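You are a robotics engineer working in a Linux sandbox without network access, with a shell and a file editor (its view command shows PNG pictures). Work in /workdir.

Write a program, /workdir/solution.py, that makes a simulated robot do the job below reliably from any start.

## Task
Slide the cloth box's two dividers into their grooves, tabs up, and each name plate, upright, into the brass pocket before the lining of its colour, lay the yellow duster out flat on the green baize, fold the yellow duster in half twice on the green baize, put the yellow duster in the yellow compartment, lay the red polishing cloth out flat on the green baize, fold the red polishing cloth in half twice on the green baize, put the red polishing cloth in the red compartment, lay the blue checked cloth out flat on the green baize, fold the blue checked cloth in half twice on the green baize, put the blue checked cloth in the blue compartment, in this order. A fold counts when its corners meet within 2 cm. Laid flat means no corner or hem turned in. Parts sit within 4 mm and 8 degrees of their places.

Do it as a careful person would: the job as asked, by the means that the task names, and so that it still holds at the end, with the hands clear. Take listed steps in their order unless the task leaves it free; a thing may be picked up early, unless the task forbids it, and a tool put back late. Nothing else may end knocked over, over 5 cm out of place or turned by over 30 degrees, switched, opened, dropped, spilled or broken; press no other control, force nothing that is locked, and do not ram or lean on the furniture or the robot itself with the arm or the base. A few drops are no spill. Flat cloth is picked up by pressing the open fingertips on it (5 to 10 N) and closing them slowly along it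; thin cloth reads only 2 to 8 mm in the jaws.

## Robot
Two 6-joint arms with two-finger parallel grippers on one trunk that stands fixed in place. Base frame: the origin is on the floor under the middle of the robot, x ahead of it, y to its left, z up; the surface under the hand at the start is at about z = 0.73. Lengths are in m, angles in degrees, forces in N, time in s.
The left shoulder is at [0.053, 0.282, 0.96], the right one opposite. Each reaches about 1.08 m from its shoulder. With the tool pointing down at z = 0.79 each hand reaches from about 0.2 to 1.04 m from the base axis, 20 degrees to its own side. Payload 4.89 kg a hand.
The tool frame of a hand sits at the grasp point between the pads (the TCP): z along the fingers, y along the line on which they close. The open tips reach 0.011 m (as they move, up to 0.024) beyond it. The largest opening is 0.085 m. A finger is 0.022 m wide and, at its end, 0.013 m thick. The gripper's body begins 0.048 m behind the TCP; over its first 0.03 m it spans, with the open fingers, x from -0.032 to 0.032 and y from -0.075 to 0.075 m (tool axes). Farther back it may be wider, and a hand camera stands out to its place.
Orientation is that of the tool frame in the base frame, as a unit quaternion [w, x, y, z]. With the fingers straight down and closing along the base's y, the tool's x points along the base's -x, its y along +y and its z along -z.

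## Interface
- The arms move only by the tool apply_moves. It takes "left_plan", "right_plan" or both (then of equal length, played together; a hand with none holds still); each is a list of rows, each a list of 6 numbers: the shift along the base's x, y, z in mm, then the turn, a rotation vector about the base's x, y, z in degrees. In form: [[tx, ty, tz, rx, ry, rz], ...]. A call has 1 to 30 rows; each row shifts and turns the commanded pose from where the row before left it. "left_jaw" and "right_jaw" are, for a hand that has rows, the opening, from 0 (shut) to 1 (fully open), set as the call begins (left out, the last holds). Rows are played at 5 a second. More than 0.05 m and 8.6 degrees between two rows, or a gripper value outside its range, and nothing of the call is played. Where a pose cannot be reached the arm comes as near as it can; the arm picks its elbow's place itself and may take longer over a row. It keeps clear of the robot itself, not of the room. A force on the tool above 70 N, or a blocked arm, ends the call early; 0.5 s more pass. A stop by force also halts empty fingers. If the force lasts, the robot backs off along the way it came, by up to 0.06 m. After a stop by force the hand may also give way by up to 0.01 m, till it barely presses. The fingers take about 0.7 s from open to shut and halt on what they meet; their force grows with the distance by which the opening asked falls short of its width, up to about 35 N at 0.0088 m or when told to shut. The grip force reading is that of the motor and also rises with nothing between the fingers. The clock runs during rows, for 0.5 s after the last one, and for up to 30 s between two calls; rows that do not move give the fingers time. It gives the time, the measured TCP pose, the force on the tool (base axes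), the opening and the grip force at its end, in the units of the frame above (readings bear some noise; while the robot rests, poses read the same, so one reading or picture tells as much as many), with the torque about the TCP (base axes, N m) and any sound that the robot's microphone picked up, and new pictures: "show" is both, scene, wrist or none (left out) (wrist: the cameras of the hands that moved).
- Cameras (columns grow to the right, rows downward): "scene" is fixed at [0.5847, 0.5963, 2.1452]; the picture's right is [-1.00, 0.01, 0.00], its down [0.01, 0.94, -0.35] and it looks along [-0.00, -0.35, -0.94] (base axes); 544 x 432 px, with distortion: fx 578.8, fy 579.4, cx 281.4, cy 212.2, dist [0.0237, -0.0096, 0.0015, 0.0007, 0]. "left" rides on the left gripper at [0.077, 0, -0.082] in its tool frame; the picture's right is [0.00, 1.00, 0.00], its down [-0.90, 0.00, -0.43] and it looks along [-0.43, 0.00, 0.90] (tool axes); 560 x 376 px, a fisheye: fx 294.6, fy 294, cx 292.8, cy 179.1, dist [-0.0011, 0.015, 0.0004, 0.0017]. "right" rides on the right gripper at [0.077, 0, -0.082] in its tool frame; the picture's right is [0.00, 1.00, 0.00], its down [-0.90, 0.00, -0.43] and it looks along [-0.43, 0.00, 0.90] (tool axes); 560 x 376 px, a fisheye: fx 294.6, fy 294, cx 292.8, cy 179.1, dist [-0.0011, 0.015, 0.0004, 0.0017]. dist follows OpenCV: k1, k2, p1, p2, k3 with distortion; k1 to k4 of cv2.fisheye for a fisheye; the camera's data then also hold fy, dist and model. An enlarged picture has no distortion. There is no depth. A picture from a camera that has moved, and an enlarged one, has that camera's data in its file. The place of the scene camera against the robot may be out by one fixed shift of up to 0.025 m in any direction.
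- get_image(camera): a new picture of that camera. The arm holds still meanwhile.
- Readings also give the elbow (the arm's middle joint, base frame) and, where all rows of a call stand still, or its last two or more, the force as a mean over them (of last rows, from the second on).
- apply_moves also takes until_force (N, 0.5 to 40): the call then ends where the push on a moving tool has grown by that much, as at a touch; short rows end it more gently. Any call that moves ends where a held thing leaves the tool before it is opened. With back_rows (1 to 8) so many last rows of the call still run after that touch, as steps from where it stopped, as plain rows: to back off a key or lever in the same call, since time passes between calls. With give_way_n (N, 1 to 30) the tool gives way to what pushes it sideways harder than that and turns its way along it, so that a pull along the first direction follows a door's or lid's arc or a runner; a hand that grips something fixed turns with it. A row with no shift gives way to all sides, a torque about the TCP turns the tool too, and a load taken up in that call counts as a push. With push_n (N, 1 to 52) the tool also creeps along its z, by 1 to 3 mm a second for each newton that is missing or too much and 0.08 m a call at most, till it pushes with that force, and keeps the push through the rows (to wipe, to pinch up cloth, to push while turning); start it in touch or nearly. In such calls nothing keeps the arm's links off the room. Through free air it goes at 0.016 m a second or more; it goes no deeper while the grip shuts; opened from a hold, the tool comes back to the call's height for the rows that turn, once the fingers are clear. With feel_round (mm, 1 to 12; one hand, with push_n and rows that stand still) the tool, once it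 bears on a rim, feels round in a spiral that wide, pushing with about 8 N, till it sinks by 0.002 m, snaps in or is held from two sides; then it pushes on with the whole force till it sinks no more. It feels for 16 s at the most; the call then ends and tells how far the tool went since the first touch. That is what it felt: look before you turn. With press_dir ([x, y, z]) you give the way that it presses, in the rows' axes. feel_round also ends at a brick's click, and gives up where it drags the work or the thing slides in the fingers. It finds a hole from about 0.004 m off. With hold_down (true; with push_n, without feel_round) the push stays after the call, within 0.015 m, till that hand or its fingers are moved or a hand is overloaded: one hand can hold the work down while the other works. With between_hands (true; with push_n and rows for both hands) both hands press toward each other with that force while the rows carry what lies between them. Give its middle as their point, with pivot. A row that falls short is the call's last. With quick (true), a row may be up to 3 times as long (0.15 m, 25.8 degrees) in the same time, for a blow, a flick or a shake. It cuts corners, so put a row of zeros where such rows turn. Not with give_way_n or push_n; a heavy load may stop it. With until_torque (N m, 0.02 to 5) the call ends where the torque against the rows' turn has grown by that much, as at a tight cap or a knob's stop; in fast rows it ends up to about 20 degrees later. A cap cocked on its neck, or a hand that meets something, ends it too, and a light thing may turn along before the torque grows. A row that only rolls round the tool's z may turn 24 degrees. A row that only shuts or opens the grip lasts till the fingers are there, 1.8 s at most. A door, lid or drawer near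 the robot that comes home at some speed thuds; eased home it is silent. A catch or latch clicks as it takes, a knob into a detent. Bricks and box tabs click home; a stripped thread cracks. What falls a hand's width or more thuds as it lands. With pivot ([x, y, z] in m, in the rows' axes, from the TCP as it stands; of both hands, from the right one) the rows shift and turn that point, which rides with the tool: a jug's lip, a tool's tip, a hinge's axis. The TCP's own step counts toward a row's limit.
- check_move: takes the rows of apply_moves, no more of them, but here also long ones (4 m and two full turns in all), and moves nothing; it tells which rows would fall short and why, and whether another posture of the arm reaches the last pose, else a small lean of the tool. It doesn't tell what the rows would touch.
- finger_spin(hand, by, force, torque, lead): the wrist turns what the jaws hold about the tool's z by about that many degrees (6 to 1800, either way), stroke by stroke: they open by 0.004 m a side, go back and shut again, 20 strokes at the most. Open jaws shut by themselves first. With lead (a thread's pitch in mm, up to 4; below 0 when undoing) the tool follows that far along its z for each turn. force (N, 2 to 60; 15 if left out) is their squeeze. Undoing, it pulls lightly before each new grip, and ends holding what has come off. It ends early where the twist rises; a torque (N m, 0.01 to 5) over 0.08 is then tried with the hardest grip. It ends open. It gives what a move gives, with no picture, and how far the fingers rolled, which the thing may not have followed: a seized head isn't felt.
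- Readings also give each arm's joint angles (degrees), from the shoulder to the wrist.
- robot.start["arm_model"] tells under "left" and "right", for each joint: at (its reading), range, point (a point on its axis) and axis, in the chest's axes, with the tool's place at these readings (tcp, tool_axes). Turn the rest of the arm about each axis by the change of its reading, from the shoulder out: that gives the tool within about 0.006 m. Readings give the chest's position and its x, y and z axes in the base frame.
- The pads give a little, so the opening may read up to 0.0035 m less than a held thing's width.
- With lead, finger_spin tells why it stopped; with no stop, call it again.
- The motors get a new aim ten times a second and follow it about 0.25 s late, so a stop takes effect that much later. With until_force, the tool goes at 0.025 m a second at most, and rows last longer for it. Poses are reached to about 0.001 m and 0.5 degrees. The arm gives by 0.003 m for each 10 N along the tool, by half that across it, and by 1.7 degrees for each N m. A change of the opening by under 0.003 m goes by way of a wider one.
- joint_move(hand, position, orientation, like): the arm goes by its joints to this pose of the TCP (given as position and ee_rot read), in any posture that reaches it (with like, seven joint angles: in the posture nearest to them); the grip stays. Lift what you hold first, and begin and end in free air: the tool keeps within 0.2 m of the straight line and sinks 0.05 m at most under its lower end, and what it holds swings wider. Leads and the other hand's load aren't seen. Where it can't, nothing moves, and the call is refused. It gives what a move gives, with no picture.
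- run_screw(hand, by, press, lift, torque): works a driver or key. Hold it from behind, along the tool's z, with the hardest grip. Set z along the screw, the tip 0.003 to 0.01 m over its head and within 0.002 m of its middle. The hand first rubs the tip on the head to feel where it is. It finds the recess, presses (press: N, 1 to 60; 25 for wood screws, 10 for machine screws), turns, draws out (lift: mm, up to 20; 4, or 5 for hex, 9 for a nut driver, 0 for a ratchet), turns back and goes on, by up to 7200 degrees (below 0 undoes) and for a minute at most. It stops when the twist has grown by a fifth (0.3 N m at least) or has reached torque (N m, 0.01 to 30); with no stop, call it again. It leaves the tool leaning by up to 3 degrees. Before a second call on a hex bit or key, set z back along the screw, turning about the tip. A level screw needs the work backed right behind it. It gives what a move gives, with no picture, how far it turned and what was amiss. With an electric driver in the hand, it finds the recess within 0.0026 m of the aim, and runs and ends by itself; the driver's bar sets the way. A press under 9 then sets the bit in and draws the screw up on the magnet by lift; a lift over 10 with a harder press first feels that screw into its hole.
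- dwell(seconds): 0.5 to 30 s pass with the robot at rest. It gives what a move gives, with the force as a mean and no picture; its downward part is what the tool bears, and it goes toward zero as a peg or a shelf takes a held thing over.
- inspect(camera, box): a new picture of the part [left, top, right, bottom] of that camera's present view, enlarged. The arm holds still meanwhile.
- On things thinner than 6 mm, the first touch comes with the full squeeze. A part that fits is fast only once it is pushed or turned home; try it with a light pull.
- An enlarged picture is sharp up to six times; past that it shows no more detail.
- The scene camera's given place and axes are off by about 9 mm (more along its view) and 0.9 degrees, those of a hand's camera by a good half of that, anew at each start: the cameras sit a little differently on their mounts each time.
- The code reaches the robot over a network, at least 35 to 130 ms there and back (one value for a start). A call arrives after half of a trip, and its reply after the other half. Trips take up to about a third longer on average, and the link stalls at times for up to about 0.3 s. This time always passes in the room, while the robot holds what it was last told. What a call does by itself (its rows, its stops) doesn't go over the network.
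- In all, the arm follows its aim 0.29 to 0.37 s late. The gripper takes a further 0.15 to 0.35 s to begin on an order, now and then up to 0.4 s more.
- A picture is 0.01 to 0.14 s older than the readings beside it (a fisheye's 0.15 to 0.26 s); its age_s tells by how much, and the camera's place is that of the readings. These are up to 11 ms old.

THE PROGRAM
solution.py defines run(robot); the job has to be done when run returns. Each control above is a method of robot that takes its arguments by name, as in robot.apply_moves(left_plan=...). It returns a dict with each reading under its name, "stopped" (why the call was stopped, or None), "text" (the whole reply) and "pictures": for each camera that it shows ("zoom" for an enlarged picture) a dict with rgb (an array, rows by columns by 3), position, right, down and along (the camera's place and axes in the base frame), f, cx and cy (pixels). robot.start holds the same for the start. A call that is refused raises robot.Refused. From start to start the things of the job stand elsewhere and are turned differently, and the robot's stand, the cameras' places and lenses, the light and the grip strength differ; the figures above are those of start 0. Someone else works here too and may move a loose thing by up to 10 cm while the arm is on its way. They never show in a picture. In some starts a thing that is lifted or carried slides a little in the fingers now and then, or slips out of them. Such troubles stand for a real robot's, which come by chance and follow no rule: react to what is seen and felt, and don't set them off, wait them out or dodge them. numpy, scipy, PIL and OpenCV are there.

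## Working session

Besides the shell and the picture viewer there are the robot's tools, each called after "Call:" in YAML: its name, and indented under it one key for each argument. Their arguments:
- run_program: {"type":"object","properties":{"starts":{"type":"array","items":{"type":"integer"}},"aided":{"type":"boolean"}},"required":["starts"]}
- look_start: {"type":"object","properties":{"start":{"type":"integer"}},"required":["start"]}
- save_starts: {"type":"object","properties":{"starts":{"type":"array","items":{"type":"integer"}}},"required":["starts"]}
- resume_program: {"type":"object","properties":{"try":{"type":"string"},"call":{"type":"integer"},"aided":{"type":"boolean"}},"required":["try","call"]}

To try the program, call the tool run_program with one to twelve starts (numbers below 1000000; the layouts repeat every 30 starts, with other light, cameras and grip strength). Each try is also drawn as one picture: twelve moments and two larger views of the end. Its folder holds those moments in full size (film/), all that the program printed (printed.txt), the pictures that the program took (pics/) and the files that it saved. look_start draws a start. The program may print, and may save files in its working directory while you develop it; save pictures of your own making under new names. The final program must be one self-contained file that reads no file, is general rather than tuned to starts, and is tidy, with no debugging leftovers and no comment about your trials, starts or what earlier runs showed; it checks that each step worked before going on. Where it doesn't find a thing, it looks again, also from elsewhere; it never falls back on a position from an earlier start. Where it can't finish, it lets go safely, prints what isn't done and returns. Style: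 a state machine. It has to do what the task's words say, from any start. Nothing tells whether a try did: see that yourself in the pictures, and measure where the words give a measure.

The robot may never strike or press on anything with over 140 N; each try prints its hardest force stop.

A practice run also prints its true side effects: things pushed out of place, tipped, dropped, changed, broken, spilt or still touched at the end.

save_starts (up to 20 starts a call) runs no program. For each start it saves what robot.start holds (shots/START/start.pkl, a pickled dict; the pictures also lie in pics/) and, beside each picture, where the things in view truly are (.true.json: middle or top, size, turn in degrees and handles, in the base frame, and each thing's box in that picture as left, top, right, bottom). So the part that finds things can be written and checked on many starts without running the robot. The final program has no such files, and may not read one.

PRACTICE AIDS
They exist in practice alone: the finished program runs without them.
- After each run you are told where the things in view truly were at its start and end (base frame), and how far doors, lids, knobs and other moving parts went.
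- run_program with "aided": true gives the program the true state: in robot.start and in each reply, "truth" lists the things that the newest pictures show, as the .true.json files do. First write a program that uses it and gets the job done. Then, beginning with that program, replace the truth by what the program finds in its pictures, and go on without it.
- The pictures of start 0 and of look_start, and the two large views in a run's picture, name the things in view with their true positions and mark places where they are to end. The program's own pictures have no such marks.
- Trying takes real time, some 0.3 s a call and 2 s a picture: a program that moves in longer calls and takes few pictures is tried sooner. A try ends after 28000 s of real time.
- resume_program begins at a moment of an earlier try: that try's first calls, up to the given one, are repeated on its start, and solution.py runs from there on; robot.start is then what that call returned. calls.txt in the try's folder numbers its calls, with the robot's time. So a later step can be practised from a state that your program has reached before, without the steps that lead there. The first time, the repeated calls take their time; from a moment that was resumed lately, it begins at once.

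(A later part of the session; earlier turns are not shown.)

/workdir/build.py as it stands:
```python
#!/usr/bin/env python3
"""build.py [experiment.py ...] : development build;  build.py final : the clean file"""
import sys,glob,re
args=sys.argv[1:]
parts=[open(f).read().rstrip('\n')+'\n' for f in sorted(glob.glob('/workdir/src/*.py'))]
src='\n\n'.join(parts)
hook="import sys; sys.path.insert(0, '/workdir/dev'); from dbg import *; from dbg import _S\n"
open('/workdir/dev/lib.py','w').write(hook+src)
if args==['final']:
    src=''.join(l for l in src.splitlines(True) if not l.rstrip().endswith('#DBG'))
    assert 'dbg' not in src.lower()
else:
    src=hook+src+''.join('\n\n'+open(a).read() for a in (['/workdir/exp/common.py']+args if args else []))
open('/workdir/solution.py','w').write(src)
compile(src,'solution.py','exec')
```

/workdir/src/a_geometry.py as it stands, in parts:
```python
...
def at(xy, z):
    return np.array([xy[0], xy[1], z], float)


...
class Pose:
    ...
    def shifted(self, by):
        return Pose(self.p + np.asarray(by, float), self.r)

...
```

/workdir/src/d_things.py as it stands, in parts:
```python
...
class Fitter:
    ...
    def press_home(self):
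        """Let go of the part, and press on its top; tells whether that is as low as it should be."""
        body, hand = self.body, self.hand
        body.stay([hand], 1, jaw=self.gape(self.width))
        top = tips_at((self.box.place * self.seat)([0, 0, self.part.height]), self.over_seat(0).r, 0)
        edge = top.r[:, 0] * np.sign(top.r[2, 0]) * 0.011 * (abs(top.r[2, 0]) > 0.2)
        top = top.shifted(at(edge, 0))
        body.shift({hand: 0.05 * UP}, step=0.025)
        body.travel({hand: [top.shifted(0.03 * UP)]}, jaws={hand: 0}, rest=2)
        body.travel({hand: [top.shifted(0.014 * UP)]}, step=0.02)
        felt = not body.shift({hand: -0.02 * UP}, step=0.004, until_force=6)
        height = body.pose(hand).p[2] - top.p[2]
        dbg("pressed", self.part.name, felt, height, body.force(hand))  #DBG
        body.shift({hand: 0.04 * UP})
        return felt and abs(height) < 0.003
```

```bash
cd /workdir && python3 - <<'E'
s=open('src/d_things.py').read()
a='''        edge = top.r[:, 0] * np.sign(top.r[2, 0]) * 0.011 * (abs(top.r[2, 0]) > 0.2)
        top = top.shifted(at(edge, 0))
'''
b='''        top = top.shifted(at(top.r[:, 0], 0) * np.clip(top.r[2, 0] * 0.04, -0.008, 0.008))
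'''
assert a in s; open('src/d_things.py','w').write(s.replace(a,b))
E
python3 build.py exp/e18.py
```

```text
(no output)
```

Call:
run_program:
  starts: [0,3,9,7,4,26]
  aided: true

```text
start 0: the program ran to its end; ended at 239 s after 165 calls; force stops 0; side effects: none; picture: runs/024_start0/film.png
truly, at the start (base frame, m): cloth box middle [0.885, -0.061, 0.755], turned -91.0 degrees; divider middle [0.816, -0.378, 0.768], turned -88.0 degrees; divider middle [0.818, -0.422, 0.768], turned -88.0 degrees; red name plate middle [0.58, -0.386, 0.766], turned -109.0 degrees; yellow name plate middle [0.625, -0.402, 0.766], turned -109.0 degrees; blue name plate middle [0.535, -0.37, 0.766], turned -109.0 degrees; yellow duster middle [0.57, 0.346, 0.747]; green baize top [0.618, 0.04, 0.73], turned -90.0 degrees; yellow compartment top [0.892, -0.061, 0.736], turned -91.0 degrees; red polishing cloth middle [0.835, 0.399, 0.746]; red compartment top [0.897, 0.115, 0.736], turned -91.0 degrees; blue checked cloth middle [0.592, -0.246, 0.744]; blue compartment top [0.888, -0.237, 0.736], turned -91.0 degrees; plate block middle [0.58, -0.386, 0.74], turned -109.0 degrees; slotted block middle [0.817, -0.4, 0.74], turned -88.0 degrees
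truly, at the end (base frame, m): cloth box middle [0.885, -0.059, 0.755], turned -92.0 degrees; divider middle [0.889, -0.147, 0.769], turned -92.0 degrees; divider middle [0.9, 0.03, 0.791], turned -92.0 degrees; red name plate middle [0.795, 0.119, 0.769], turned -92.0 degrees; yellow name plate middle [0.789, -0.056, 0.769], turned -91.0 degrees; blue name plate middle [0.783, -0.233, 0.769], turned -92.0 degrees; yellow duster middle [0.57, 0.346, 0.747]; green baize top [0.618, 0.04, 0.73], turned -90.0 degrees; yellow compartment top [0.892, -0.059, 0.736], turned -92.0 degrees; red polishing cloth middle [0.835, 0.399, 0.746]; red compartment top [0.897, 0.117, 0.736], turned -92.0 degrees; blue checked cloth middle [0.592, -0.246, 0.744]; blue compartment top [0.886, -0.235, 0.736], turned -92.0 degrees

start 3: the program ran to its end; ended at 243 s after 160 calls; force stops 0; side effects: none; picture: runs/024_start3/film.png
truly, at the start (base frame, m): cloth box middle [0.737, 0.276, 0.755], turned -90.0 degrees; divider middle [0.615, -0.05, 0.768], turned -96.0 degrees; divider middle [0.611, -0.094, 0.768], turned -96.0 degrees; red name plate middle [0.41, -0.113, 0.766], turned -92.0 degrees; yellow name plate middle [0.458, -0.114, 0.766], turned -92.0 degrees; blue name plate middle [0.362, -0.111, 0.766], turned -92.0 degrees; yellow duster middle [0.438, 0.699, 0.744]; green baize top [0.467, 0.34, 0.73], turned -90.0 degrees; yellow compartment top [0.744, 0.276, 0.736], turned -90.0 degrees; red polishing cloth middle [0.695, 0.666, 0.749]; red compartment top [0.745, 0.452, 0.736], turned -90.0 degrees; blue checked cloth middle [0.478, 0.039, 0.749]; blue compartment top [0.744, 0.1, 0.736], turned -90.0 degrees; slotted block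 middle [0.613, -0.072, 0.74], turned -96.0 degrees; plate block middle [0.41, -0.113, 0.74], turned -92.0 degrees
truly, at the end (base frame, m): cloth box middle [0.738, 0.275, 0.755], turned -90.0 degrees; divider middle [0.746, 0.363, 0.769], turned -90.0 degrees; divider middle [0.751, 0.19, 0.791], turned -92.0 degrees; red name plate middle [0.447, 0.253, 0.732], turned -1.0 degrees; yellow name plate middle [0.654, 0.274, 0.812], turned -90.0 degrees; blue name plate middle [0.441, 0.329, 0.732], turned 8.0 degrees; yellow duster middle [0.438, 0.699, 0.744]; green baize top [0.467, 0.34, 0.73], turned -90.0 degrees; yellow compartment top [0.745, 0.275, 0.736], turned -90.0 degrees; red polishing cloth middle [0.695, 0.666, 0.749]; red compartment top [0.746, 0.451, 0.736], turned -90.0 degrees; blue checked cloth middle [0.477, 0.039, 0.749]; blue compartment top [0.744, 0.099, 0.736], turned -90.0 degrees; slotted block middle [0.614, -0.066, 0.74], turned -96.0 degrees

start 9: the program ran to its end; ended at 262 s after 167 calls; force stops 0; side effects: none; picture: runs/024_start9/film.png
truly, at the start (base frame, m): cloth box middle [0.844, -0.056, 0.755], turned -90.0 degrees; divider middle [0.742, -0.369, 0.768], turned -92.0 degrees; divider middle [0.74, -0.412, 0.768], turned -92.0 degrees; red name plate middle [0.495, -0.38, 0.766], turned -99.0 degrees; yellow name plate middle [0.542, -0.387, 0.766], turned -99.0 degrees; blue name plate middle [0.447, -0.372, 0.766], turned -99.0 degrees; yellow duster middle [0.547, 0.398, 0.745]; green baize top [0.567, 0.04, 0.73], turned -90.0 degrees; yellow compartment top [0.851, -0.056, 0.736], turned -90.0 degrees; red polishing cloth middle [0.809, 0.426, 0.747]; red compartment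 top [0.85, 0.12, 0.736], turned -90.0 degrees; blue checked cloth middle [0.559, -0.237, 0.747]; blue compartment top [0.851, -0.232, 0.736], turned -90.0 degrees; plate block middle [0.495, -0.38, 0.74], turned -99.0 degrees; slotted block middle [0.741, -0.39, 0.74], turned -92.0 degrees
truly, at the end (base frame, m): cloth box middle [0.843, -0.055, 0.755], turned -91.0 degrees; divider middle [0.851, 0.032, 0.79], turned -90.0 degrees; divider middle [0.852, -0.142, 0.791], turned -92.0 degrees; red name plate middle [0.749, 0.122, 0.777], turned 89.0 degrees; yellow name plate middle [0.747, -0.054, 0.769], turned 89.0 degrees; blue name plate middle [0.745, -0.229, 0.769], turned 89.0 degrees; yellow duster middle [0.547, 0.398, 0.745]; green baize top [0.567, 0.04, 0.73], turned -90.0 degrees; yellow compartment top [0.85, -0.055, 0.736], turned -91.0 degrees; red polishing cloth middle [0.809, 0.426, 0.747]; red compartment top [0.852, 0.121, 0.736], turned -91.0 degrees; blue checked cloth middle [0.559, -0.237, 0.747]; blue compartment top [0.847, -0.231, 0.736], turned -91.0 degrees

start 7: the program ran to its end; ended at 172 s after 133 calls; force stops 0; side effects: none; picture: runs/024_start7/film.png
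truly, at the start (base frame, m): cloth box middle [0.906, -0.059, 0.755], turned 91.0 degrees; divider middle [0.808, -0.385, 0.768], turned -91.0 degrees; divider middle [0.808, -0.429, 0.768], turned -91.0 degrees; red name plate middle [0.608, -0.37, 0.766], turned -94.0 degrees; yellow name plate middle [0.656, -0.374, 0.766], turned -94.0 degrees; blue name plate middle [0.56, -0.367, 0.766], turned -94.0 degrees; yellow duster middle [0.623, 0.388, 0.745]; green baize top [0.667, 0.04, 0.73], turned -90.0 degrees; yellow compartment top [0.899, -0.059, 0.736], turned 91.0 degrees; red polishing cloth middle [0.91, 0.385, 0.747]; red compartment top [0.904, -0.235, 0.736], turned 91.0 degrees; blue checked cloth middle [0.654, -0.219, 0.747]; blue compartment top [0.895, 0.117, 0.736], turned 91.0 degrees; plate block middle [0.608, -0.37, 0.74], turned -94.0 degrees; slotted block middle [0.808, -0.407, 0.74], turned -91.0 degrees
truly, at the end (base frame, m): cloth box middle [0.906, -0.059, 0.755], turned 91.0 degrees; divider middle [0.909, -0.147, 0.791], turned -88.0 degrees; divider middle [0.906, 0.03, 0.792], turned -88.0 degrees; red name plate middle [0.589, 0.092, 0.732], turned -104.0 degrees; yellow name plate middle [0.667, 0.073, 0.732], turned -90.0 degrees; blue name plate middle [0.684, -0.017, 0.732], turned -90.0 degrees; yellow duster middle [0.623, 0.388, 0.745]; green baize top [0.667, 0.04, 0.73], turned -90.0 degrees; yellow compartment top [0.899, -0.059, 0.736], turned 91.0 degrees; red polishing cloth middle [0.91, 0.385, 0.747]; red compartment top [0.904, -0.235, 0.736], turned 91.0 degrees; blue checked cloth middle [0.654, -0.219, 0.747]; blue compartment top [0.895, 0.117, 0.736], turned 91.0 degrees

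start 4: the program ran to its end; ended at 180 s after 183 calls; force stops 0; side effects: none; picture: runs/024_start4/film.png
truly, at the start (base frame, m): cloth box middle [0.788, 0.026, 0.755], turned -91.0 degrees; divider middle [0.673, -0.308, 0.768], turned -101.0 degrees; divider middle [0.664, -0.351, 0.768], turned -101.0 degrees; red name plate middle [0.452, -0.309, 0.766], turned -79.0 degrees; yellow name plate middle [0.499, -0.3, 0.766], turned -79.0 degrees; blue name plate middle [0.405, -0.318, 0.766], turned -79.0 degrees; yellow duster middle [0.457, 0.5, 0.747]; green baize top [0.517, 0.09, 0.73], turned -90.0 degrees; yellow compartment top [0.794, 0.026, 0.736], turned -91.0 degrees; red polishing cloth middle [0.738, 0.412, 0.746]; red compartment top [0.796, 0.202, 0.736], turned -91.0 degrees; blue checked cloth middle [0.511, -0.19, 0.748]; blue compartment top [0.792, -0.15, 0.736], turned -91.0 degrees; slotted block middle [0.668, -0.33, 0.74], turned -101.0 degrees; plate block middle [0.452, -0.309, 0.74], turned -79.0 degrees
truly, at the end (base frame, m): cloth box middle [0.788, 0.026, 0.755], turned -91.0 degrees; divider middle [0.798, 0.113, 0.791], turned -91.0 degrees; divider middle [0.8, -0.062, 0.791], turned -91.0 degrees; red name plate middle [0.452, -0.309, 0.766], turned -79.0 degrees; yellow name plate middle [0.499, -0.3, 0.766], turned -79.0 degrees; blue name plate middle [0.405, -0.318, 0.766], turned -79.0 degrees; yellow duster middle [0.457, 0.5, 0.747]; green baize top [0.517, 0.09, 0.73], turned -90.0 degrees; yellow compartment top [0.794, 0.026, 0.736], turned -91.0 degrees; red polishing cloth middle [0.738, 0.412, 0.746]; red compartment top [0.797, 0.202, 0.736], turned -91.0 degrees;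 blue checked cloth middle [0.511, -0.19, 0.748]; blue compartment top [0.792, -0.15, 0.736], turned -91.0 degrees; plate block middle [0.452, -0.309, 0.74], turned -79.0 degrees; slotted block middle [0.668, -0.33, 0.74], turned -101.0 degrees
truly, parts that move: door lever turns from 0 (shut) to 40 (open) degrees: -0 at the start, -0 to -0 on the way, -0 at the end

start 26: the program ran to its end; ended at 264 s after 170 calls; force stops 0; side effects: none; picture: runs/024_start26/film.png
truly, at the start (base frame, m): cloth box middle [0.828, -0.334, 0.755], turned -93.0 degrees; divider middle [0.751, -0.679, 0.768], turned -93.0 degrees; divider middle [0.748, -0.723, 0.768], turned -93.0 degrees; red name plate middle [0.523, -0.661, 0.766], turned -62.0 degrees; yellow name plate middle [0.566, -0.639, 0.766], turned -62.0 degrees; blue name plate middle [0.481, -0.683, 0.766], turned -62.0 degrees; yellow duster middle [0.501, 0.082, 0.745]; green baize top [0.568, -0.26, 0.73], turned -90.0 degrees; yellow compartment top [0.835, -0.334, 0.736], turned -93.0 degrees; red polishing cloth middle [0.797, 0.087, 0.744]; red compartment top [0.844, -0.159, 0.736], turned -93.0 degrees; blue checked cloth middle [0.578, -0.532, 0.748]; blue compartment top [0.826, -0.51, 0.736], turned -93.0 degrees; plate block middle [0.523, -0.661, 0.74], turned -62.0 degrees; slotted block middle [0.75, -0.701, 0.74], turned -93.0 degrees
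truly, at the end (base frame, m): cloth box middle [0.833, -0.334, 0.755], turned -92.0 degrees; divider middle [0.843, -0.246, 0.769], turned -92.0 degrees; divider middle [0.749, -0.72, 0.768], turned -93.0 degrees; red name plate middle [0.744, -0.154, 0.769], turned 88.0 degrees; yellow name plate middle [0.737, -0.33, 0.769], turned -92.0 degrees; blue name plate middle [0.731, -0.505, 0.769], turned -92.0 degrees; yellow duster middle [0.501, 0.082, 0.745]; green baize top [0.568, -0.26, 0.73], turned -90.0 degrees; yellow compartment top [0.839, -0.334, 0.736], turned -92.0 degrees; red polishing cloth middle [0.797, 0.087, 0.744]; red compartment top [0.846, -0.158, 0.736], turned -92.0 degrees; blue checked cloth middle [0.578, -0.532, 0.748]; blue compartment top [0.833, -0.51, 0.736], turned -92.0 degrees
```

```bash
cd /workdir && for s in 0 3 4 7; do echo "== $s"; grep -v "  mv \|  look \|check \|END" runs/024_start$s/log.txt | sed -E 's/\[[0-9. ]+\] \[[0-9. ]+\] \(/(/; s/ r[0-9]+\]/]/' | grep -v "^left_\|^right_\|^chest" | cut -c1-190; done
```

```text
== 0
[c6 t4] search cloth box 0.7890565395355225 [ 0.8871 -0.064   0.73  ] -91.0 ('off', [-4.9, -2.9, 0.0], 0.0, 0)
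[c6 t4] fit cloth box True [-2.6379  4.9697 -0.4296] 156.0 233.0 [ 0.8921 -0.0614  0.73  ] -91.42962270758548 ('off', [0.1, -0.3, 0.0], -0.4, 0)
[c6 t4] search slotted block 0.8448660969734192 [ 0.8111 -0.404   0.73  ] 0.0 ('off', [-5.9, -4.0, 0.0], -2.0, 0)
[c6 t4] fit slotted block True [5.254  3.7424 1.781 ] 91.0 165.0 [ 0.8163 -0.4003  0.73  ] 1.7810345326692665 ('off', [-0.7, -0.3, 0.0], -0.2, 0)
[c6 t4] search plate block 0.8184342980384827 [ 0.5791 -0.38    0.73  ] 72.0 ('off', [-0.9, 6.0, 0.0], 1.0, 0)
[c6 t4] fit plate block True [-5.2807 -1.7331 -1.6909] 104.0 191.0 [ 0.5791 -0.3856  0.73  ] 70.30912340727625 ('off', [-0.9, 0.4, 0.0], -0.7, 0)
[c10 t13] fit cloth box True [-0.7855  1.4731 -0.0077] 447.0 535.0 [ 0.8936 -0.0607  0.73  ] -91.43729976281078 ('off', [1.6, 0.5, 0.0], -0.4, 0)
[c14 t18] fit slotted block True [ 0.8288 -0.3736  0.0003] 153.0 269.0 [ 0.8171 -0.4006  0.73  ] 1.7813196035664451 ('off', [0.1, -0.6, 0.0], -0.2, 0)
[c14 t18] grasp 7.923951095528497 right 0.006 (array([  0.5595, -17.9913,   0.    ]), 1.7813196035664454) [-0.0036  0.      0.0607]
[c16 t20] fit slotted block False [-0.7919  0.6251 -0.1528] 92.0 121.0 [ 0.8163 -0.4     0.73  ] 1.628519990367214 ('off', [-0.7, -0.0, 0.0], -0.4, 0)
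[c25 t35] gauge [ 0.6711 -4.2986  0.057  -5.5306] ('off', [-1.2, 0.3, 3.5], 0.2, 1)
[c28 t40] fit cloth box True [-0.1913 -0.7507 -0.0385] 271.0 312.0 [ 0.8928 -0.0605  0.73  ] -91.4758061386186 ('off', [0.8, 0.7, 0.0], -0.5, 0)
[c33 t45] lowered divider 1 -0.003 [-0.0001  0.0011  0.0467]
[c34 t51] felt divider 1 [-0.0033  0.0011  0.0244] e right tool went since the first touch: [-0.004, -0.0004, -0.0212]
stopped in row 2 (right hand): it sank and bears again, or is held from two sides; the commanded pose is now the measured one
[c39 t58] pressed divider 1 True 0.020086245917456447 [0.4 0.1 1.4]
[c40 t59] SEATED divider 1 0 False
[c44 t62] fit slotted block True [ 0.3324 -0.0756 -0.2971] 130.0 274.0 [ 0.8175 -0.4007  0.73  ] 1.4842371586033691 ('off', [0.5, 0.3, 0.0], 0.5, 0)
[c44 t62] grasp -11.382238764083027 right 0.006 (array([ 0., -0.,  0.]), 1.4842371586033691) [0.     0.     0.0585]
[c46 t64] fit slotted block True [0.1911 0.2543 0.1301] 97.0 118.0 [ 0.8177 -0.4004  0.73  ] 1.6142873803107434 ('off', [0.7, 0.6, 0.0], 0.6, 0)
[c55 t79] gauge [ 2.7051  2.2959 -0.4496 -4.3825] ('off', [-1.3, -0.6, 3.4], -0.2, 0)
[c58 t84] fit cloth box True [ 0.1018  0.9825 -0.2047] 190.0 287.0 [ 0.8938 -0.0606  0.73  ] -91.68047744817046 ('off', [0.8, 0.6, 0.0], -0.7, 0)
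[c62 t90] lowered divider 2 -0.003 [0.0001 0.0002 0.0032]
[c67 t98] pressed divider 2 True -0.000485563235086639 [0.2 0.3 1.3]
[c68 t99] SEATED divider 2 0 True
[c72 t102] fit plate block True [-0.2621 -0.2768  0.2994] 157.0 229.0 [ 0.5792 -0.3859  0.73  ] 70.60856228256496 ('off', [-0.8, 0.1, 0.0], -0.4, 0)
[c72 t102] stock {'yellow name plate': array([1., 0., 0.]), 'red name plate': array([0., 1., 0.]), 'blue name plate': array([0., 0., 1.])}
[c72 t102] grasp -0.9031741158571274 right 0.004 (array([ 0., -0.,  0.]), 70.60856228256496) [0.     0.     0.0604]
[c74 t106] fit plate block True [ 0.4972 -0.1373 -0.3216] 100.0 137.0 [ 0.5795 -0.3855  0.73  ] 70.28697251689132 ('off', [-0.5, 0.5, 0.0], -0.7, 0)
[c83 t120] gauge [ 1.61   -3.1457 -0.295  -5.9327] ('off', [-2.5, 0.1, 3.8], 0.2, 0)
[c86 t125] fit cloth box True [-0.2062 -0.0271  0.183 ] 100.0 148.0 [ 0.8938 -0.0604  0.73  ] -91.49744932321484 ('off', [0.8, 0.8, 0.0], -0.5, 0)
[c91 t131] lowered yellow name plate 0.01 [ 0.0004 -0.0012  0.0204]
[c92 t135] felt yellow name plate [-0.     -0.0003  0.0098] ]
the right tool went since the first touch: [0.0, 0.0005, -0.0105]
stopped in row 2 (right hand): it sank and bears again, or is held from two sides; the commanded pose is now the measured one
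[c97 t142] pressed yellow name plate True -0.0007563189223128708 [-0.3  0.2  1.1]
[c98 t143] SEATED yellow name plate 0 True
[c102 t147] fit plate block True [-0.2859 -0.0616  0.0917] 208.0 231.0 [ 0.5795 -0.3858  0.73  ] 70.37862699787127 ('off', [-0.5, 0.2, 0.0], -0.6, 0)
[c102 t147] stock {'red name plate': array([0., 1., 0.]), 'blue name plate': array([0., 0., 1.])}
[c102 t147] grasp 11.03186728895017 right 0.004 (array([11.3032, -4.0296,  0.    ]), 70.37862699787127) [-0.0027  0.      0.0622]
[c104 t150] fit plate block True [ 0.4819 -0.3235 -0.0585] 112.0 141.0 [ 0.58   -0.3854  0.73  ] 70.32017615644611 ('off', [-0.0, 0.6, 0.0], -0.7, 0)
[c113 t164] gauge [ 2.9422 -2.393   0.0015 -5.4355] ('off', [-2.0, 0.1, 3.3], 0.1, 0)
[c116 t170] fit cloth box True [-2.8291 -3.1619 -0.2064] 117.0 118.0 [ 0.8907 -0.0575  0.73  ] -91.70382560846022 ('off', [0.7, 0.7, 0.0], 0.3, 0)
[c121 t175] lowered red name plate 0.01 [-0.0001  0.0008  0.0214]
[c122 t183] felt red name plate [-0.0024 -0.0024  0.0081]  right tool went since the first touch: [-0.0025, -0.0032, -0.0131]
stopped in row 2 (right hand): it sank and bears again, or is held from two sides; the commanded pose is now the measured one
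[c127 t190] pressed red name plate True -0.0006565959566560142 [1.2 0.3 1.8]
[c128 t191] SEATED red name plate 0 True
[c132 t195] fit plate block True [-0.4848  0.0774  0.0817] 175.0 231.0 [ 0.5797 -0.3858  0.73  ] 70.40182741545675 ('off', [-0.3, 0.2, 0.0], -0.6, 0)
[c132 t195] stock {'blue name plate': array([0., 0., 1.])}
[c132 t195] grasp -0.49254670707146797 right 0.004 (array([ 0., -0.,  0.]), 70.40182741545675) [0.     0.     0.0604]
[c134 t198] fit plate block True [ 0.0998 -0.081  -0.2296] 131.0 135.0 [ 0.5798 -0.3858  0.73  ] 70.17218742226802 ('off', [-0.2, 0.2, 0.0], -0.8, 0)
[c143 t212] gauge [ 2.8566 -4.359  -0.1021 -8.3967] ('off', [-2.4, 0.0, 5.0], -0.2, 0)
[c146 t218] fit cloth box True [ 1.1622  1.6594 -0.0011] 113.0 127.0 [ 0.8923 -0.0587  0.73  ] -91.70496383552292 ('off', [0.3, 0.5, 0.0], 0.3, 0)
[c151 t223] lowered blue name plate 0.01 [ 0.0003 -0.001   0.0219]
[c152 t227] felt blue name plate [-0.     -0.0028  0.0109]  right tool went since the first touch: [-0.0005, -0.0018, -0.0109]
stopped in row 2 (right hand): it sank and bears again, or is held from two sides; the commanded pose is now the measured one
[c157 t234] pressed blue name plate True -0.0007195639753558858 [ 0.8 -0.1  1.6]
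[c158 t235] SEATED blue name plate 0 True
[c162 t239] fit cloth box True [ 0.4421 -0.1555 -0.0294] 427.0 535.0 [ 0.8921 -0.0591  0.73  ] -91.73437910645528 ('off', [0.1, 0.1, 0.0], 0.3, 0)
== 3
[c6 t4] search cloth box 0.7800434112548829 [0.7412 0.2765 0.7302] -90.00000000000001 ('off', [-2.8, 0.5, 0.2], 0.0, 0)
[c6 t4] fit cloth box True [ 0.0984  2.0635 -0.0673] 152.0 227.0 [0.7433 0.2764 0.7302] -90.0673428536014 ('off', [-0.7, 0.4, 0.2], -0.1, 0)
[c6 t4] search slotted block 0.880539059638977 [ 0.6092 -0.0715  0.7302] 174.0 ('off', [-3.8, 0.5, 0.2], 0.0, 0)
[c6 t4] fit slotted block True [-3.7021 -0.5688  0.5569] 127.0 189.0 [ 0.6129 -0.0714  0.7302] 174.55692764025795 ('off', [-0.1, 0.6, 0.2], 0.6, 0)
[c6 t4] search plate block 0.8667930364608765 [ 0.4132 -0.1075  0.7302] -87.99999999999999 ('off', [3.2, 5.5, 0.2], 4.0, 0)
[c6 t4] fit plate block True [ 3.479  -2.6469 -3.8485] 75.0 173.0 [ 0.4107 -0.1111  0.7302] -91.84852063852956 ('off', [0.7, 1.9, 0.2], 0.2, 0)
[c10 t14] fit cloth box True [0.8615 3.0116 0.1057] 412.0 535.0 [0.7463 0.2755 0.7302] -89.96165285881405 ('off', [2.3, -0.5, 0.2], 0.0, 0)
[c14 t19] fit slotted block True [-0.7117  1.6658 -0.1547] 142.0 269.0 [ 0.6135 -0.0731  0.7302] 174.40218228232345 ('off', [0.5, -1.1, 0.2], 0.4, 0)
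[c14 t19] grasp -11.050587580211161 left 0.006 (array([ 0., -0.,  0.]), -5.597817717676552) [0.     0.     0.0585]
[c16 t23] fit slotted block True [ 0.1052 -1.4603  0.0656] 102.0 124.0 [ 0.6135 -0.0716  0.7302] 174.46782317536662 ('off', [0.5, 0.4, 0.2], 0.5, 0)
[c25 t38] gauge [ 3.4119  7.8963 -0.3884 -5.2278] ('off', [-1.9, 0.5, 4.0], 0.2, 0)
[c28 t44] fit cloth box True [-0.4163 -1.6679 -0.1728] 290.0 313.0 [0.7446 0.2759 0.7302] -90.13446523034784 ('off', [0.6, -0.1, 0.2], -0.1, 0)
[c33 t51] lowered divider 1 -0.003 [ 0.0006 -0.      0.0042]
[c38 t58] pressed divider 1 True -0.0006740127112583316 [-0.3 -0.6  1.5]
[c39 t59] SEATED divider 1 0 True
[c43 t63] fit slotted block True [ 0.1985 -2.4204 -0.137 ] 172.0 269.0 [ 0.6136 -0.0692  0.7302] 174.3308625242576 ('off', [0.6, -0.2, 0.2], 0.3, 0)
[c43 t63] grasp -10.658662992492086 left 0.006 (array([ 0., -0.,  0.]), -5.66913747574239) [0.     0.     0.0585]
[c45 t67] fit slotted block True [-0.1903 -1.4004  0.063 ] 88.0 136.0 [ 0.6139 -0.0678  0.7302] 174.39385744310988 ('off', [0.9, 1.2, 0.2], 0.4, 0)
[c54 t82] gauge [ 1.1271 -2.3613 -0.3503 -4.1287] ('off', [-1.7, 0.0, 3.8], -0.1, 0)
[c57 t88] fit cloth box True [-0.148  -0.0504  0.0531] 227.0 284.0 [0.7446 0.2761 0.7302] -90.08140595575405 ('off', [-0.4, 0.1, 0.2], -0.1, 0)
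[c62 t93] lowered divider 2 -0.003 [-0.0011  0.0004  0.0475]
[c63 t98] felt divider 2 [-0.0035  0.0011  0.0289] 
the left tool went since the first touch: [-0.0027, 0.0006, -0.016]
stopped in row 2 (left hand): it sank and bears again, or is held from two sides; the commanded pose is now the measured one
[c68 t104] pressed divider 2 True 0.024033194516080325 [-1.4 -0.2  3. ]
[c69 t106] SEATED divider 2 0 False
[c73 t110] fit plate block True [ 0.8183 -0.7294 -0.0683] 150.0 238.0 [ 0.4099 -0.1119  0.7302] -91.91686012980325 ('off', [-0.1, 1.1, 0.2], 0.1, 0)
[c73 t110] stock {'yellow name plate': array([0., 0., 1.]), 'red name plate': array([0., 1., 0.]), 'blue name plate': array([1., 0., 0.])}
[c73 t110] grasp -2.0977174758542354 left 0.004 (array([ 0., -0.,  0.]), -91.91686012980325) [0.     0.     0.0604]
[c75 t114] fit plate block True [-0.2748  0.0427  0.0621] 99.0 134.0 [ 0.41   -0.1116  0.7302] -91.85480175075361 ('off', [-0.0, 1.4, 0.2], 0.1, 0)
[c84 t129] gauge [ 0.1961 -4.486  -0.1686 -6.3965] ('off', [-1.9, 0.2, 4.7], 0.1, 0)
[c87 t136] fit cloth box True [0.1961 3.0988 0.0261] 101.0 155.0 [0.7477 0.2759 0.7302] -90.05530913162336 ('off', [2.7, -0.1, 0.2], -0.1, 0)
[c88 t138] TROUBLE yellow name plate the left hand did not get where it was sent
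[c95 t147] fit plate block True [0.1446 0.9125 0.5752] 152.0 238.0 [ 0.4109 -0.1118  0.7302] -91.2796015052086 ('off', [-0.1, 0.2, 0.2], -0.3, 0)
[c95 t147] stock {'red name plate': array([0., 1., 0.]), 'blue name plate': array([1., 0., 0.])}
[c95 t147] grasp -3.441980356574371 left 0.004 (array([ 0., -0.,  0.]), -91.2796015052086) [0.     0.     0.0604]
[c97 t152] fit plate block True [-0.4131 -0.3007  0.0281] 78.0 108.0 [ 0.4106 -0.1114  0.7302] -91.25148609401134 ('off', [-0.4, 0.6, 0.2], -0.3, 0)
[c106 t167] gauge [ 3.4633  0.9578  0.3306 -4.6835] ('off', [-1.5, -0.4, 22.7], -0.3, 0)
[c106 t167] TROUBLE red name plate the red name plate was not made out in the hand
[c113 t175] fit plate block True [ 0.5765 -2.3474  0.34  ] 174.0 237.0 [ 0.4082 -0.1119  0.7302] -90.91148968852826 ('off', [0.2, 0.1, 0.2], 0.1, 0)
[c113 t175] stock {'blue name plate': array([0.92, 0.  , 0.  ])}
[c113 t175] grasp -3.6292035348386715 left 0.004 (array([ 0., -0.,  0.]), -90.91148968852826) [0.     0.     0.0604]
[c115 t179] fit plate block True [ 3.1221 -0.5244 -0.013 ] 82.0 119.0 [ 0.4077 -0.115   0.7302] -90.9244801186784 ('off', [-0.3, -3.0, 0.2], 0.1, 0)
[c124 t195] gauge [ 7.6961 -9.2722  0.3911 -4.2588] ('off', [-1.2, -0.1, 3.0], -0.2, 0)
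[c127 t201] fit cloth box True [-0.0384 -3.0443 -0.0001] 123.0 130.0 [0.7446 0.2759 0.7302] -90.05536336929204 ('off', [-0.4, -0.1, 0.2], -0.1, 0)
[c132 t207] lowered blue name plate 0.01 [-0.0003  0.0008  0.0158]
[c133 t225] felt blue name plate [-0.0003  0.0003  0.0156]  114.8, 89.9, -33.6]
left joints allow a turn about the tool's z of: [100.0, -240.0]
the left tool went since the first touch: [0.0, -0.0004, -0.0001]
[c139 t232] gauge [ 0.89   -4.4857  0.6746 -4.305 ] ('off', [-1.8, -0.3, -2.9], -0.2, 0)
[c139 t232] TROUBLE blue name plate the blue name plate was not made out in the hand
[c146 t243] fit cloth box True [ 0.3664  0.6826 -0.0798] 386.0 540.0 [0.7453 0.2755 0.7302] -90.13519200598893 ('off', [0.3, 0.6, 0.2], -0.1, 0)
== 4
[c6 t4] search cloth box 0.6073132514953613 [0.7912 0.0258 0.73  ] -90.00000000000001 ('off', [-3.8, -0.2, 0.0], 1.0, 0)
[c6 t4] fit cloth box True [ 1.0622  2.7242 -0.7013] 113.0 174.0 [0.794  0.0248 0.73  ] -90.70130485325453 ('off', [-1.0, -1.1, 0.0], 0.3, 0)
[c6 t4] search slotted block 0.8472224473953247 [ 0.6632 -0.3262  0.73  ] 168.0 ('off', [-4.8, 3.8, 0.0], -1.0, 0)
[c6 t4] fit slotted block True [-5.5698  2.5453  1.2853] 109.0 181.0 [ 0.6682 -0.3298  0.73  ] 169.28533897903705 ('off', [0.2, 0.2, 0.0], 0.3, 0)
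[c6 t4] search plate block 0.7765150666236877 [ 0.4512 -0.3062  0.73  ] 95.0 ('off', [-0.8, 2.8, 0.0], -6.0, 0)
[c6 t4] fit plate block False [-1.9799 -4.769   5.5713] 75.0 190.0 [ 0.4562 -0.3077  0.73  ] 100.57126770226807 ('off', [4.2, 1.3, 0.0], -0.4, 0)
[c10 t14] fit cloth box True [-0.4944  1.6089 -0.1453] 407.0 516.0 [0.7956 0.0252 0.73  ] -90.84658599626174 ('off', [0.6, -0.6, 0.0], 0.2, 0)
[c14 t19] fit slotted block True [-0.7696  0.1684 -0.1388] 163.0 247.0 [ 0.6689 -0.3301  0.73  ] 169.14656884050157 ('off', [0.9, -0.1, 0.0], 0.1, 0)
[c14 t19] grasp -4.3152456659895435 right 0.006 (array([-1.1298, -5.8927,  0.    ]), -10.853431159498442) [ 0.0012 -0.      0.0595]
[c16 t22] fit slotted block True [-0.3048 -0.2532 -0.1284] 86.0 120.0 [ 0.6692 -0.3299  0.73  ] 169.01815739327859 ('off', [1.2, 0.1, 0.0], 0.0, 0)
[c25 t36] gauge [  5.4324  -6.6518  -0.4286 -13.8072] ('off', [-6.1, -0.0, 8.2], -0.1, 1)
[c28 t41] fit cloth box True [-0.1956 -0.2864  0.0988] 292.0 312.0 [0.7953 0.0254 0.73  ] -90.7477800173896 ('off', [0.3, -0.5, 0.0], 0.3, 0)
[c33 t47] lowered divider 1 -0.003 [-0.0019 -0.0001  0.0355]
[c38 t53] pressed divider 1 True 0.02314675118815468 [-1.6  0.3  3.8]
[c39 t54] SEATED divider 1 0 False
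[c43 t58] fit slotted block True [0.4066 0.9431 0.0611] 190.0 245.0 [ 0.6686 -0.3308  0.73  ] 169.07928235319272 ('off', [0.6, -0.8, 0.0], 0.1, 0)
[c43 t58] grasp -11.61395429899039 right 0.006 (array([ 0., -0.,  0.]), -10.920717646807287) [0.     0.     0.0585]
[c45 t61] fit slotted block True [-0.2803 -0.381  -0.0696] 105.0 111.0 [ 0.669  -0.3305  0.73  ] 169.00970930598737 ('off', [1.0, -0.5, 0.0], 0.0, 0)
[c54 t75] gauge [  6.264   -6.9548   0.0038 -12.6428] ('off', [-5.7, -0.2, 7.2], -0.3, 0)
[c57 t80] fit cloth box True [-0.1185 -0.4489  0.0563] 232.0 276.0 [0.7948 0.0256 0.73  ] -90.69146154745333 ('off', [-0.2, -0.3, 0.0], 0.3, 0)
[c62 t87] lowered divider 2 -0.003 [-0.0005  0.0003  0.0271]
[c67 t93] pressed divider 2 True 0.023899274113571733 [-1.  -0.2  3.8]
[c68 t94] SEATED divider 2 0 False
[c74 t98] search plate block 0.7841224074363708 [ 0.6952 -0.3222  0.73  ] -103.00000000000001 ('off', [243.2, -13.2, 0.0], -24.0, 0)
[c74 t98] fit plate block False [8.5602 4.6783 1.8365] 59.0 143.0 [ 0.6979 -0.3316  0.73  ] -101.16348603243924 ('off', [245.9, -22.6, 0.0], -22.2, 0)
[c80 t104] search plate block 0.7618686556816101 [ 0.6952 -0.3222  0.73  ] -103.00000000000001 ('off', [243.2, -13.2, 0.0], -24.0, 0)
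[c80 t104] fit plate block False [8.0196 6.1044 1.8776] 66.0 181.0 [ 0.6994 -0.3314  0.73  ] -101.12242362237157 ('off', [247.4, -22.4, 0.0], -22.1, 0)
[c86 t109] search plate block 0.7895201444625854 [ 0.6912 -0.3222  0.73  ] -102.00000000000003 ('off', [239.2, -13.2, 0.0], -23.0, 0)
[c86 t109] fit plate block False [8.4278 9.1403 0.959 ] 43.0 94.0 [ 0.6984 -0.3323  0.73  ] -101.04097896184932 ('off', [246.4, -23.3, 0.0], -22.0, 0)
[c86 t109] TROUBLE yellow name plate the plate block was not found
[c95 t117] search plate block 0.7845327854156494 [ 0.6952 -0.3222  0.73  ] -103.00000000000001 ('off', [243.2, -13.2, 0.0], -24.0, 0)
[c95 t117] fit plate block False [8.5137 4.8267 1.9333] 59.0 145.0 [ 0.698  -0.3315  0.73  ] -101.0667219731438 ('off', [246.0, -22.5, 0.0], -22.1, 0)
[c101 t123] search plate block 0.7537878751754761 [ 0.6952 -0.3222  0.73  ] -103.00000000000001 ('off', [243.2, -13.2, 0.0], -24.0, 0)
[c101 t123] fit plate block False [7.9748 6.0421 2.1318] 68.0 180.0 [ 0.6993 -0.3313  0.73  ] -100.86818017196299 ('off', [247.3, -22.3, 0.0], -21.9, 0)
[c107 t129] search plate block 0.7807448506355286 [ 0.6392 -0.3102  0.73  ] 78.0 ('off', [187.2, -1.2, 0.0], -23.0, 0)
[c107 t129] fit plate block True [-9.969  -2.5615  0.5426] 70.0 139.0 [ 0.6397 -0.3204  0.73  ] 78.54255886462875 ('off', [187.7, -11.4, 0.0], -22.5, 0)
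[c111 t134] fit plate block False [ 1.6503 -0.3156  0.2126] 74.0 220.0 [ 0.6403 -0.3189  0.73  ] 78.7551136889845 ('off', [188.3, -9.9, 0.0], -22.2, 0)
[c111 t134] search plate block 0.789204478263855 [ 0.6952 -0.3382  0.73  ] 81.0 ('off', [243.2, -29.2, 0.0], -20.0, 0)
[c111 t134] fit plate block True [-3.4225 -1.922  -2.0133] 72.0 174.0 [ 0.6966 -0.3418  0.73  ] 78.98673405195133 ('off', [244.6, -32.8, 0.0], -22.0, 0)
[c111 t134] stock {'red name plate': array([0., 0., 0.]), 'blue name plate': array([0., 0., 0.])}
[c111 t134] TROUBLE red name plate <<run_path>.Part object at 0x7f7a734ed220>
[c118 t140] fit plate block False [0.7876 0.5537 0.0542] 85.0 222.0 [ 0.6962 -0.341   0.73  ] 79.04094309082814 ('off', [244.2, -32.0, 0.0], -22.0, 0)
[c118 t140] search plate block 0.778598427772522 [ 0.6952 -0.3342  0.73  ] 84.0 ('off', [243.2, -25.2, 0.0], -17.0, 0)
[c118 t140] fit plate block False [-6.6566 -1.5436 -4.9359] 86.0 222.0 [ 0.6961 -0.3409  0.73  ] 79.06405966191109 ('off', [244.1, -31.9, 0.0], -21.9, 0)
[c124 t146] search plate block 0.7803029417991638 [ 0.4512 -0.3062  0.73  ] 96.00000000000001 ('off', [-0.8, 2.8, 0.0], -5.0, 0)
[c124 t146] fit plate block False [-1.9112 -4.3082  3.863 ] 84.0 190.0 [ 0.4557 -0.3076  0.73  ] 99.86303995056541 ('off', [3.7, 1.4, 0.0], -1.1, 0)
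[c128 t151] fit plate block False [0.0331 0.3755 0.0259] 86.0 220.0 [ 0.6962 -0.3417  0.73  ] 79.0126822772535 ('off', [244.2, -32.7, 0.0], -22.0, 0)
[c128 t151] search plate block 0.789772629737854 [ 0.6952 -0.3382  0.73  ] 71.0 ('off', [243.2, -29.2, 0.0], -30.0, 0)
[c128 t151] fit plate block False [-3.049  -2.1533  7.9999] 88.0 221.0 [ 0.6963 -0.3417  0.73  ] 78.99987598916323 ('off', [244.3, -32.7, 0.0], -22.0, 0)
[c134 t157] search plate block 0.7510100603103638 [ 0.6952 -0.3222  0.73  ] -103.00000000000001 ('off', [243.2, -13.2, 0.0], -24.0, 0)
[c134 t157] fit plate block False [8.0212 6.0671 2.0211] 65.0 181.0 [ 0.6993 -0.3313  0.73  ] -100.97889277238417 ('off', [247.3, -22.3, 0.0], -22.0, 0)
[c138 t162] fit plate block False [0.507  0.5439 0.0483] 85.0 222.0 [ 0.6962 -0.3412  0.73  ] 79.03507402548203 ('off', [244.2, -32.2, 0.0], -22.0, 0)
[c138 t162] search plate block 0.7863635420799255 [ 0.6952 -0.3342  0.73  ] 84.0 ('off', [243.2, -25.2, 0.0], -17.0, 0)
[c138 t162] fit plate block False [-6.9511 -1.6976 -4.9722] 85.0 222.0 [ 0.6962 -0.3413  0.73  ] 79.02776411572685 ('off', [244.2, -32.3, 0.0], -22.0, 0)
[c144 t167] search plate block 0.7782511711120605 [ 0.6912 -0.3222  0.73  ] -102.00000000000003 ('off', [239.2, -13.2, 0.0], -23.0, 0)
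[c144 t167] fit plate block False [8.3437 8.2205 0.8179] 42.0 101.0 [ 0.6975 -0.332   0.73  ] -101.18213974244283 ('off', [245.5, -23.0, 0.0], -22.2, 0)
[c148 t172] fit plate block False [ 0.8635  0.6594 -0.0068] 72.0 220.0 [ 0.6961 -0.3409  0.73  ] 78.97993830198689 ('off', [244.1, -31.9, 0.0], -22.0, 0)
[c148 t172] search plate block 0.7863635420799255 [ 0.6952 -0.3342  0.73  ] -96.0 ('off', [243.2, -25.2, 0.0], -17.0, 0)
[c148 t172] fit plate block False [-3.8537  2.8875 -5.7327] 70.0 221.0 [ 0.6985 -0.3306  0.73  ] -101.73270443092515 ('off', [246.5, -21.6, 0.0], -22.7, 0)
[c148 t172] TROUBLE blue name plate the plate block was not found
[c155 t180] fit cloth box True [ 0.3114  2.3672 -0.1861] 362.0 515.0 [0.7972 0.0252 0.73  ] -90.87757285711693 ('off', [2.2, -0.7, 0.0], 0.1, 0)
== 7
[c6 t4] search cloth box 0.7764688491821289 [ 0.8965 -0.0595  0.73  ] 91.0 ('off', [-2.5, -0.4, 0.0], 0.0, 0)
[c6 t4] fit cloth box True [ 0.468  -2.2927  0.1314] 206.0 285.0 [ 0.8988 -0.059   0.73  ] 91.13136645359441 ('off', [-0.2, 0.1, 0.0], 0.1, 0)
[c6 t4] search slotted block 0.8615245819091797 [ 0.8045 -0.4035  0.73  ] 177.0 ('off', [-3.5, 3.5, 0.0], -2.0, 0)
[c6 t4] fit slotted block True [-2.3994  3.1297  2.3663] 117.0 186.0 [ 0.8067 -0.4068  0.73  ] 179.3662800020729 ('off', [-1.3, 0.2, 0.0], 0.4, 0)
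[c6 t4] search plate block 0.8040404319763184 [ 0.6085 -0.3675  0.73  ] 87.0 ('off', [0.5, 2.5, 0.0], 1.0, 0)
[c6 t4] fit plate block True [-1.9737  1.0486 -1.2995] 107.0 190.0 [ 0.6074 -0.3694  0.73  ] 85.70052383452105 ('off', [-0.6, 0.6, 0.0], -0.3, 0)
[c10 t14] fit cloth box True [-0.4695 -0.4539  0.2602] 436.0 530.0 [ 0.8993 -0.0595  0.73  ] 91.39157137412654 ('off', [0.3, -0.3, 0.0], 0.4, 0)
[c14 t18] fit slotted block True [-0.7737  1.0991 -0.0212] 143.0 253.0 [ 0.8075 -0.4079  0.73  ] 179.34509072689642 ('off', [-0.5, -0.9, 0.0], 0.3, 0)
[c14 t18] grasp -11.674695523469627 right 0.006 (array([ 0., -0.,  0.]), -0.6549092731035903) [0.     0.     0.0585]
[c16 t21] fit slotted block True [ 0.0006 -0.67    0.018 ] 108.0 116.0 [ 0.8075 -0.4072  0.73  ] 179.36304816555958 ('off', [-0.5, -0.2, 0.0], 0.4, 0)
[c25 t36] gauge [ 4.3426 -1.684  -0.0503 -9.0187] ('off', [-5.0, 0.3, 4.9], 0.3, 0)
[c28 t41] fit cloth box True [0.4943 0.6969 0.4179] 262.0 290.0 [ 0.8986 -0.059   0.73  ] 91.8094398256994 ('off', [-0.4, 0.2, 0.0], 0.8, 0)
[c33 t47] lowered divider 1 -0.003 [ 0.0006 -0.0001  0.0249]
[c38 t53] pressed divider 1 True 0.023690357966454578 [-1.2 -0.5  2.9]
[c39 t54] SEATED divider 1 0 False
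[c43 t58] fit slotted block True [-0.1329  0.3887 -0.1522] 184.0 252.0 [ 0.8076 -0.4076  0.73  ] 179.21083777482764 ('off', [-0.4, -0.6, 0.0], 0.2, 0)
[c43 t58] grasp 7.538111053101938 right 0.006 (array([ -0.2479, -17.9983,   0.    ]), -0.7891622251723697) [ 0.0036 -0.      0.0607]
[c45 t61] fit slotted block False [0.963  0.0832 0.147 ] 119.0 122.0 [ 0.8067 -0.4077  0.73  ] 179.3578198993855 ('off', [-1.3, -0.7, 0.0], 0.4, 0)
[c54 t75] gauge [  4.8575  -8.322    0.0363 -12.9808] ('off', [-6.1, -0.5, 7.0], -0.2, 0)
[c57 t80] fit cloth box True [-0.2752 -1.5112 -0.2129] 213.0 311.0 [ 0.9001 -0.0592  0.73  ] 91.59654357603081 ('off', [1.1, -0.0, 0.0], 0.6, 0)
[c62 t86] lowered divider 2 -0.003 [-0.      0.0003  0.03  ]
[c67 t92] pressed divider 2 True 0.019687306227567203 [ 0.2 -0.1  2.9]
[c68 t93] SEATED divider 2 0 False
[c72 t97] fit plate block True [-1.0909 -0.0291  0.2451] 121.0 224.0 [ 0.6073 -0.3705  0.73  ] 85.94566273110779 ('off', [-0.7, -0.5, 0.0], -0.1, 0)
[c72 t97] stock {'yellow name plate': array([1., 0., 0.]), 'red name plate': array([0., 1., 0.]), 'blue name plate': array([0., 0., 1.])}
[c72 t97] grasp 58.56429297513229 right 0.07 (array([ -2.1211, -29.9249,   0.    ]), -4.054337268892212) [-0.      0.0016  0.0513]
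[c74 t100] fit plate block False [ 0.4843  3.3953 -0.1005] 48.0 83.0 [ 0.604  -0.3698  0.73  ] 85.84519251152796 ('off', [-4.0, 0.2, 0.0], -0.2, 0)
[c83 t114] gauge [-0.7657 -3.1454 -0.2454 -0.2549] ('off', [-0.2, 0.4, 1.6], -0.2, 1)
[c83 t114] TROUBLE yellow name plate the yellow name plate was not made out in the hand
[c90 t121] fit plate block True [-0.3125  0.2233 -0.2439] 153.0 225.0 [ 0.6071 -0.3708  0.73  ] 85.70180270206528 ('off', [-0.9, -0.8, 0.0], -0.3, 0)
[c90 t121] stock {'red name plate': array([0., 1., 0.]), 'blue name plate': array([0., 0., 1.])}
[c90 t121] grasp 53.606729380156644 right 0.07 (array([ -1.7987, -23.9325,   0.    ]), -4.298197297934717) [-0.      0.0019  0.0551]
[c92 t123] fit plate block True [0.6475 0.3177 0.0638] 78.0 105.0 [ 0.6068 -0.3701  0.73  ] 85.76561365772625 ('off', [-1.2, -0.1, 0.0], -0.2, 0)
[c101 t138] gauge [-6.3267 39.706   3.0803 34.9022] ('off', [13.6, -0.2, -36.6], -0.6, 40)
[c101 t138] TROUBLE red name plate the red name plate was not made out in the hand
[c108 t145] fit plate block True [-0.4206 -0.5415  0.0872] 139.0 227.0 [ 0.6073 -0.3706  0.73  ] 85.85284978171946 ('off', [-0.7, -0.6, 0.0], -0.1, 0)
[c108 t145] stock {'blue name plate': array([0., 0., 1.])}
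[c108 t145] grasp 58.070677512458076 left 0.07 (array([ -1.7356, -23.9372,   0.    ]), -4.147150218280538) [-0.      0.0019  0.0551]
[c110 t149] fit plate block True [ 0.3643 -2.1198  0.3912] 96.0 132.0 [ 0.6095 -0.3704  0.73  ] 86.2440329643276 ('off', [1.5, -0.4, 0.0], 0.2, 0)
[c119 t164] gauge [-8.547   9.3762  8.0243 24.9885] ('off', [9.1, -0.3, -1.5], 0.1, 1)
[c119 t164] TROUBLE blue name plate the blue name plate was not made out in the hand
[c126 t172] fit cloth box True [-0.3334  0.033  -0.3957] 341.0 533.0 [ 0.9001 -0.0595  0.73  ] 91.20085389096981 ('off', [1.0, -0.4, 0.0], 0.2, 0)
```

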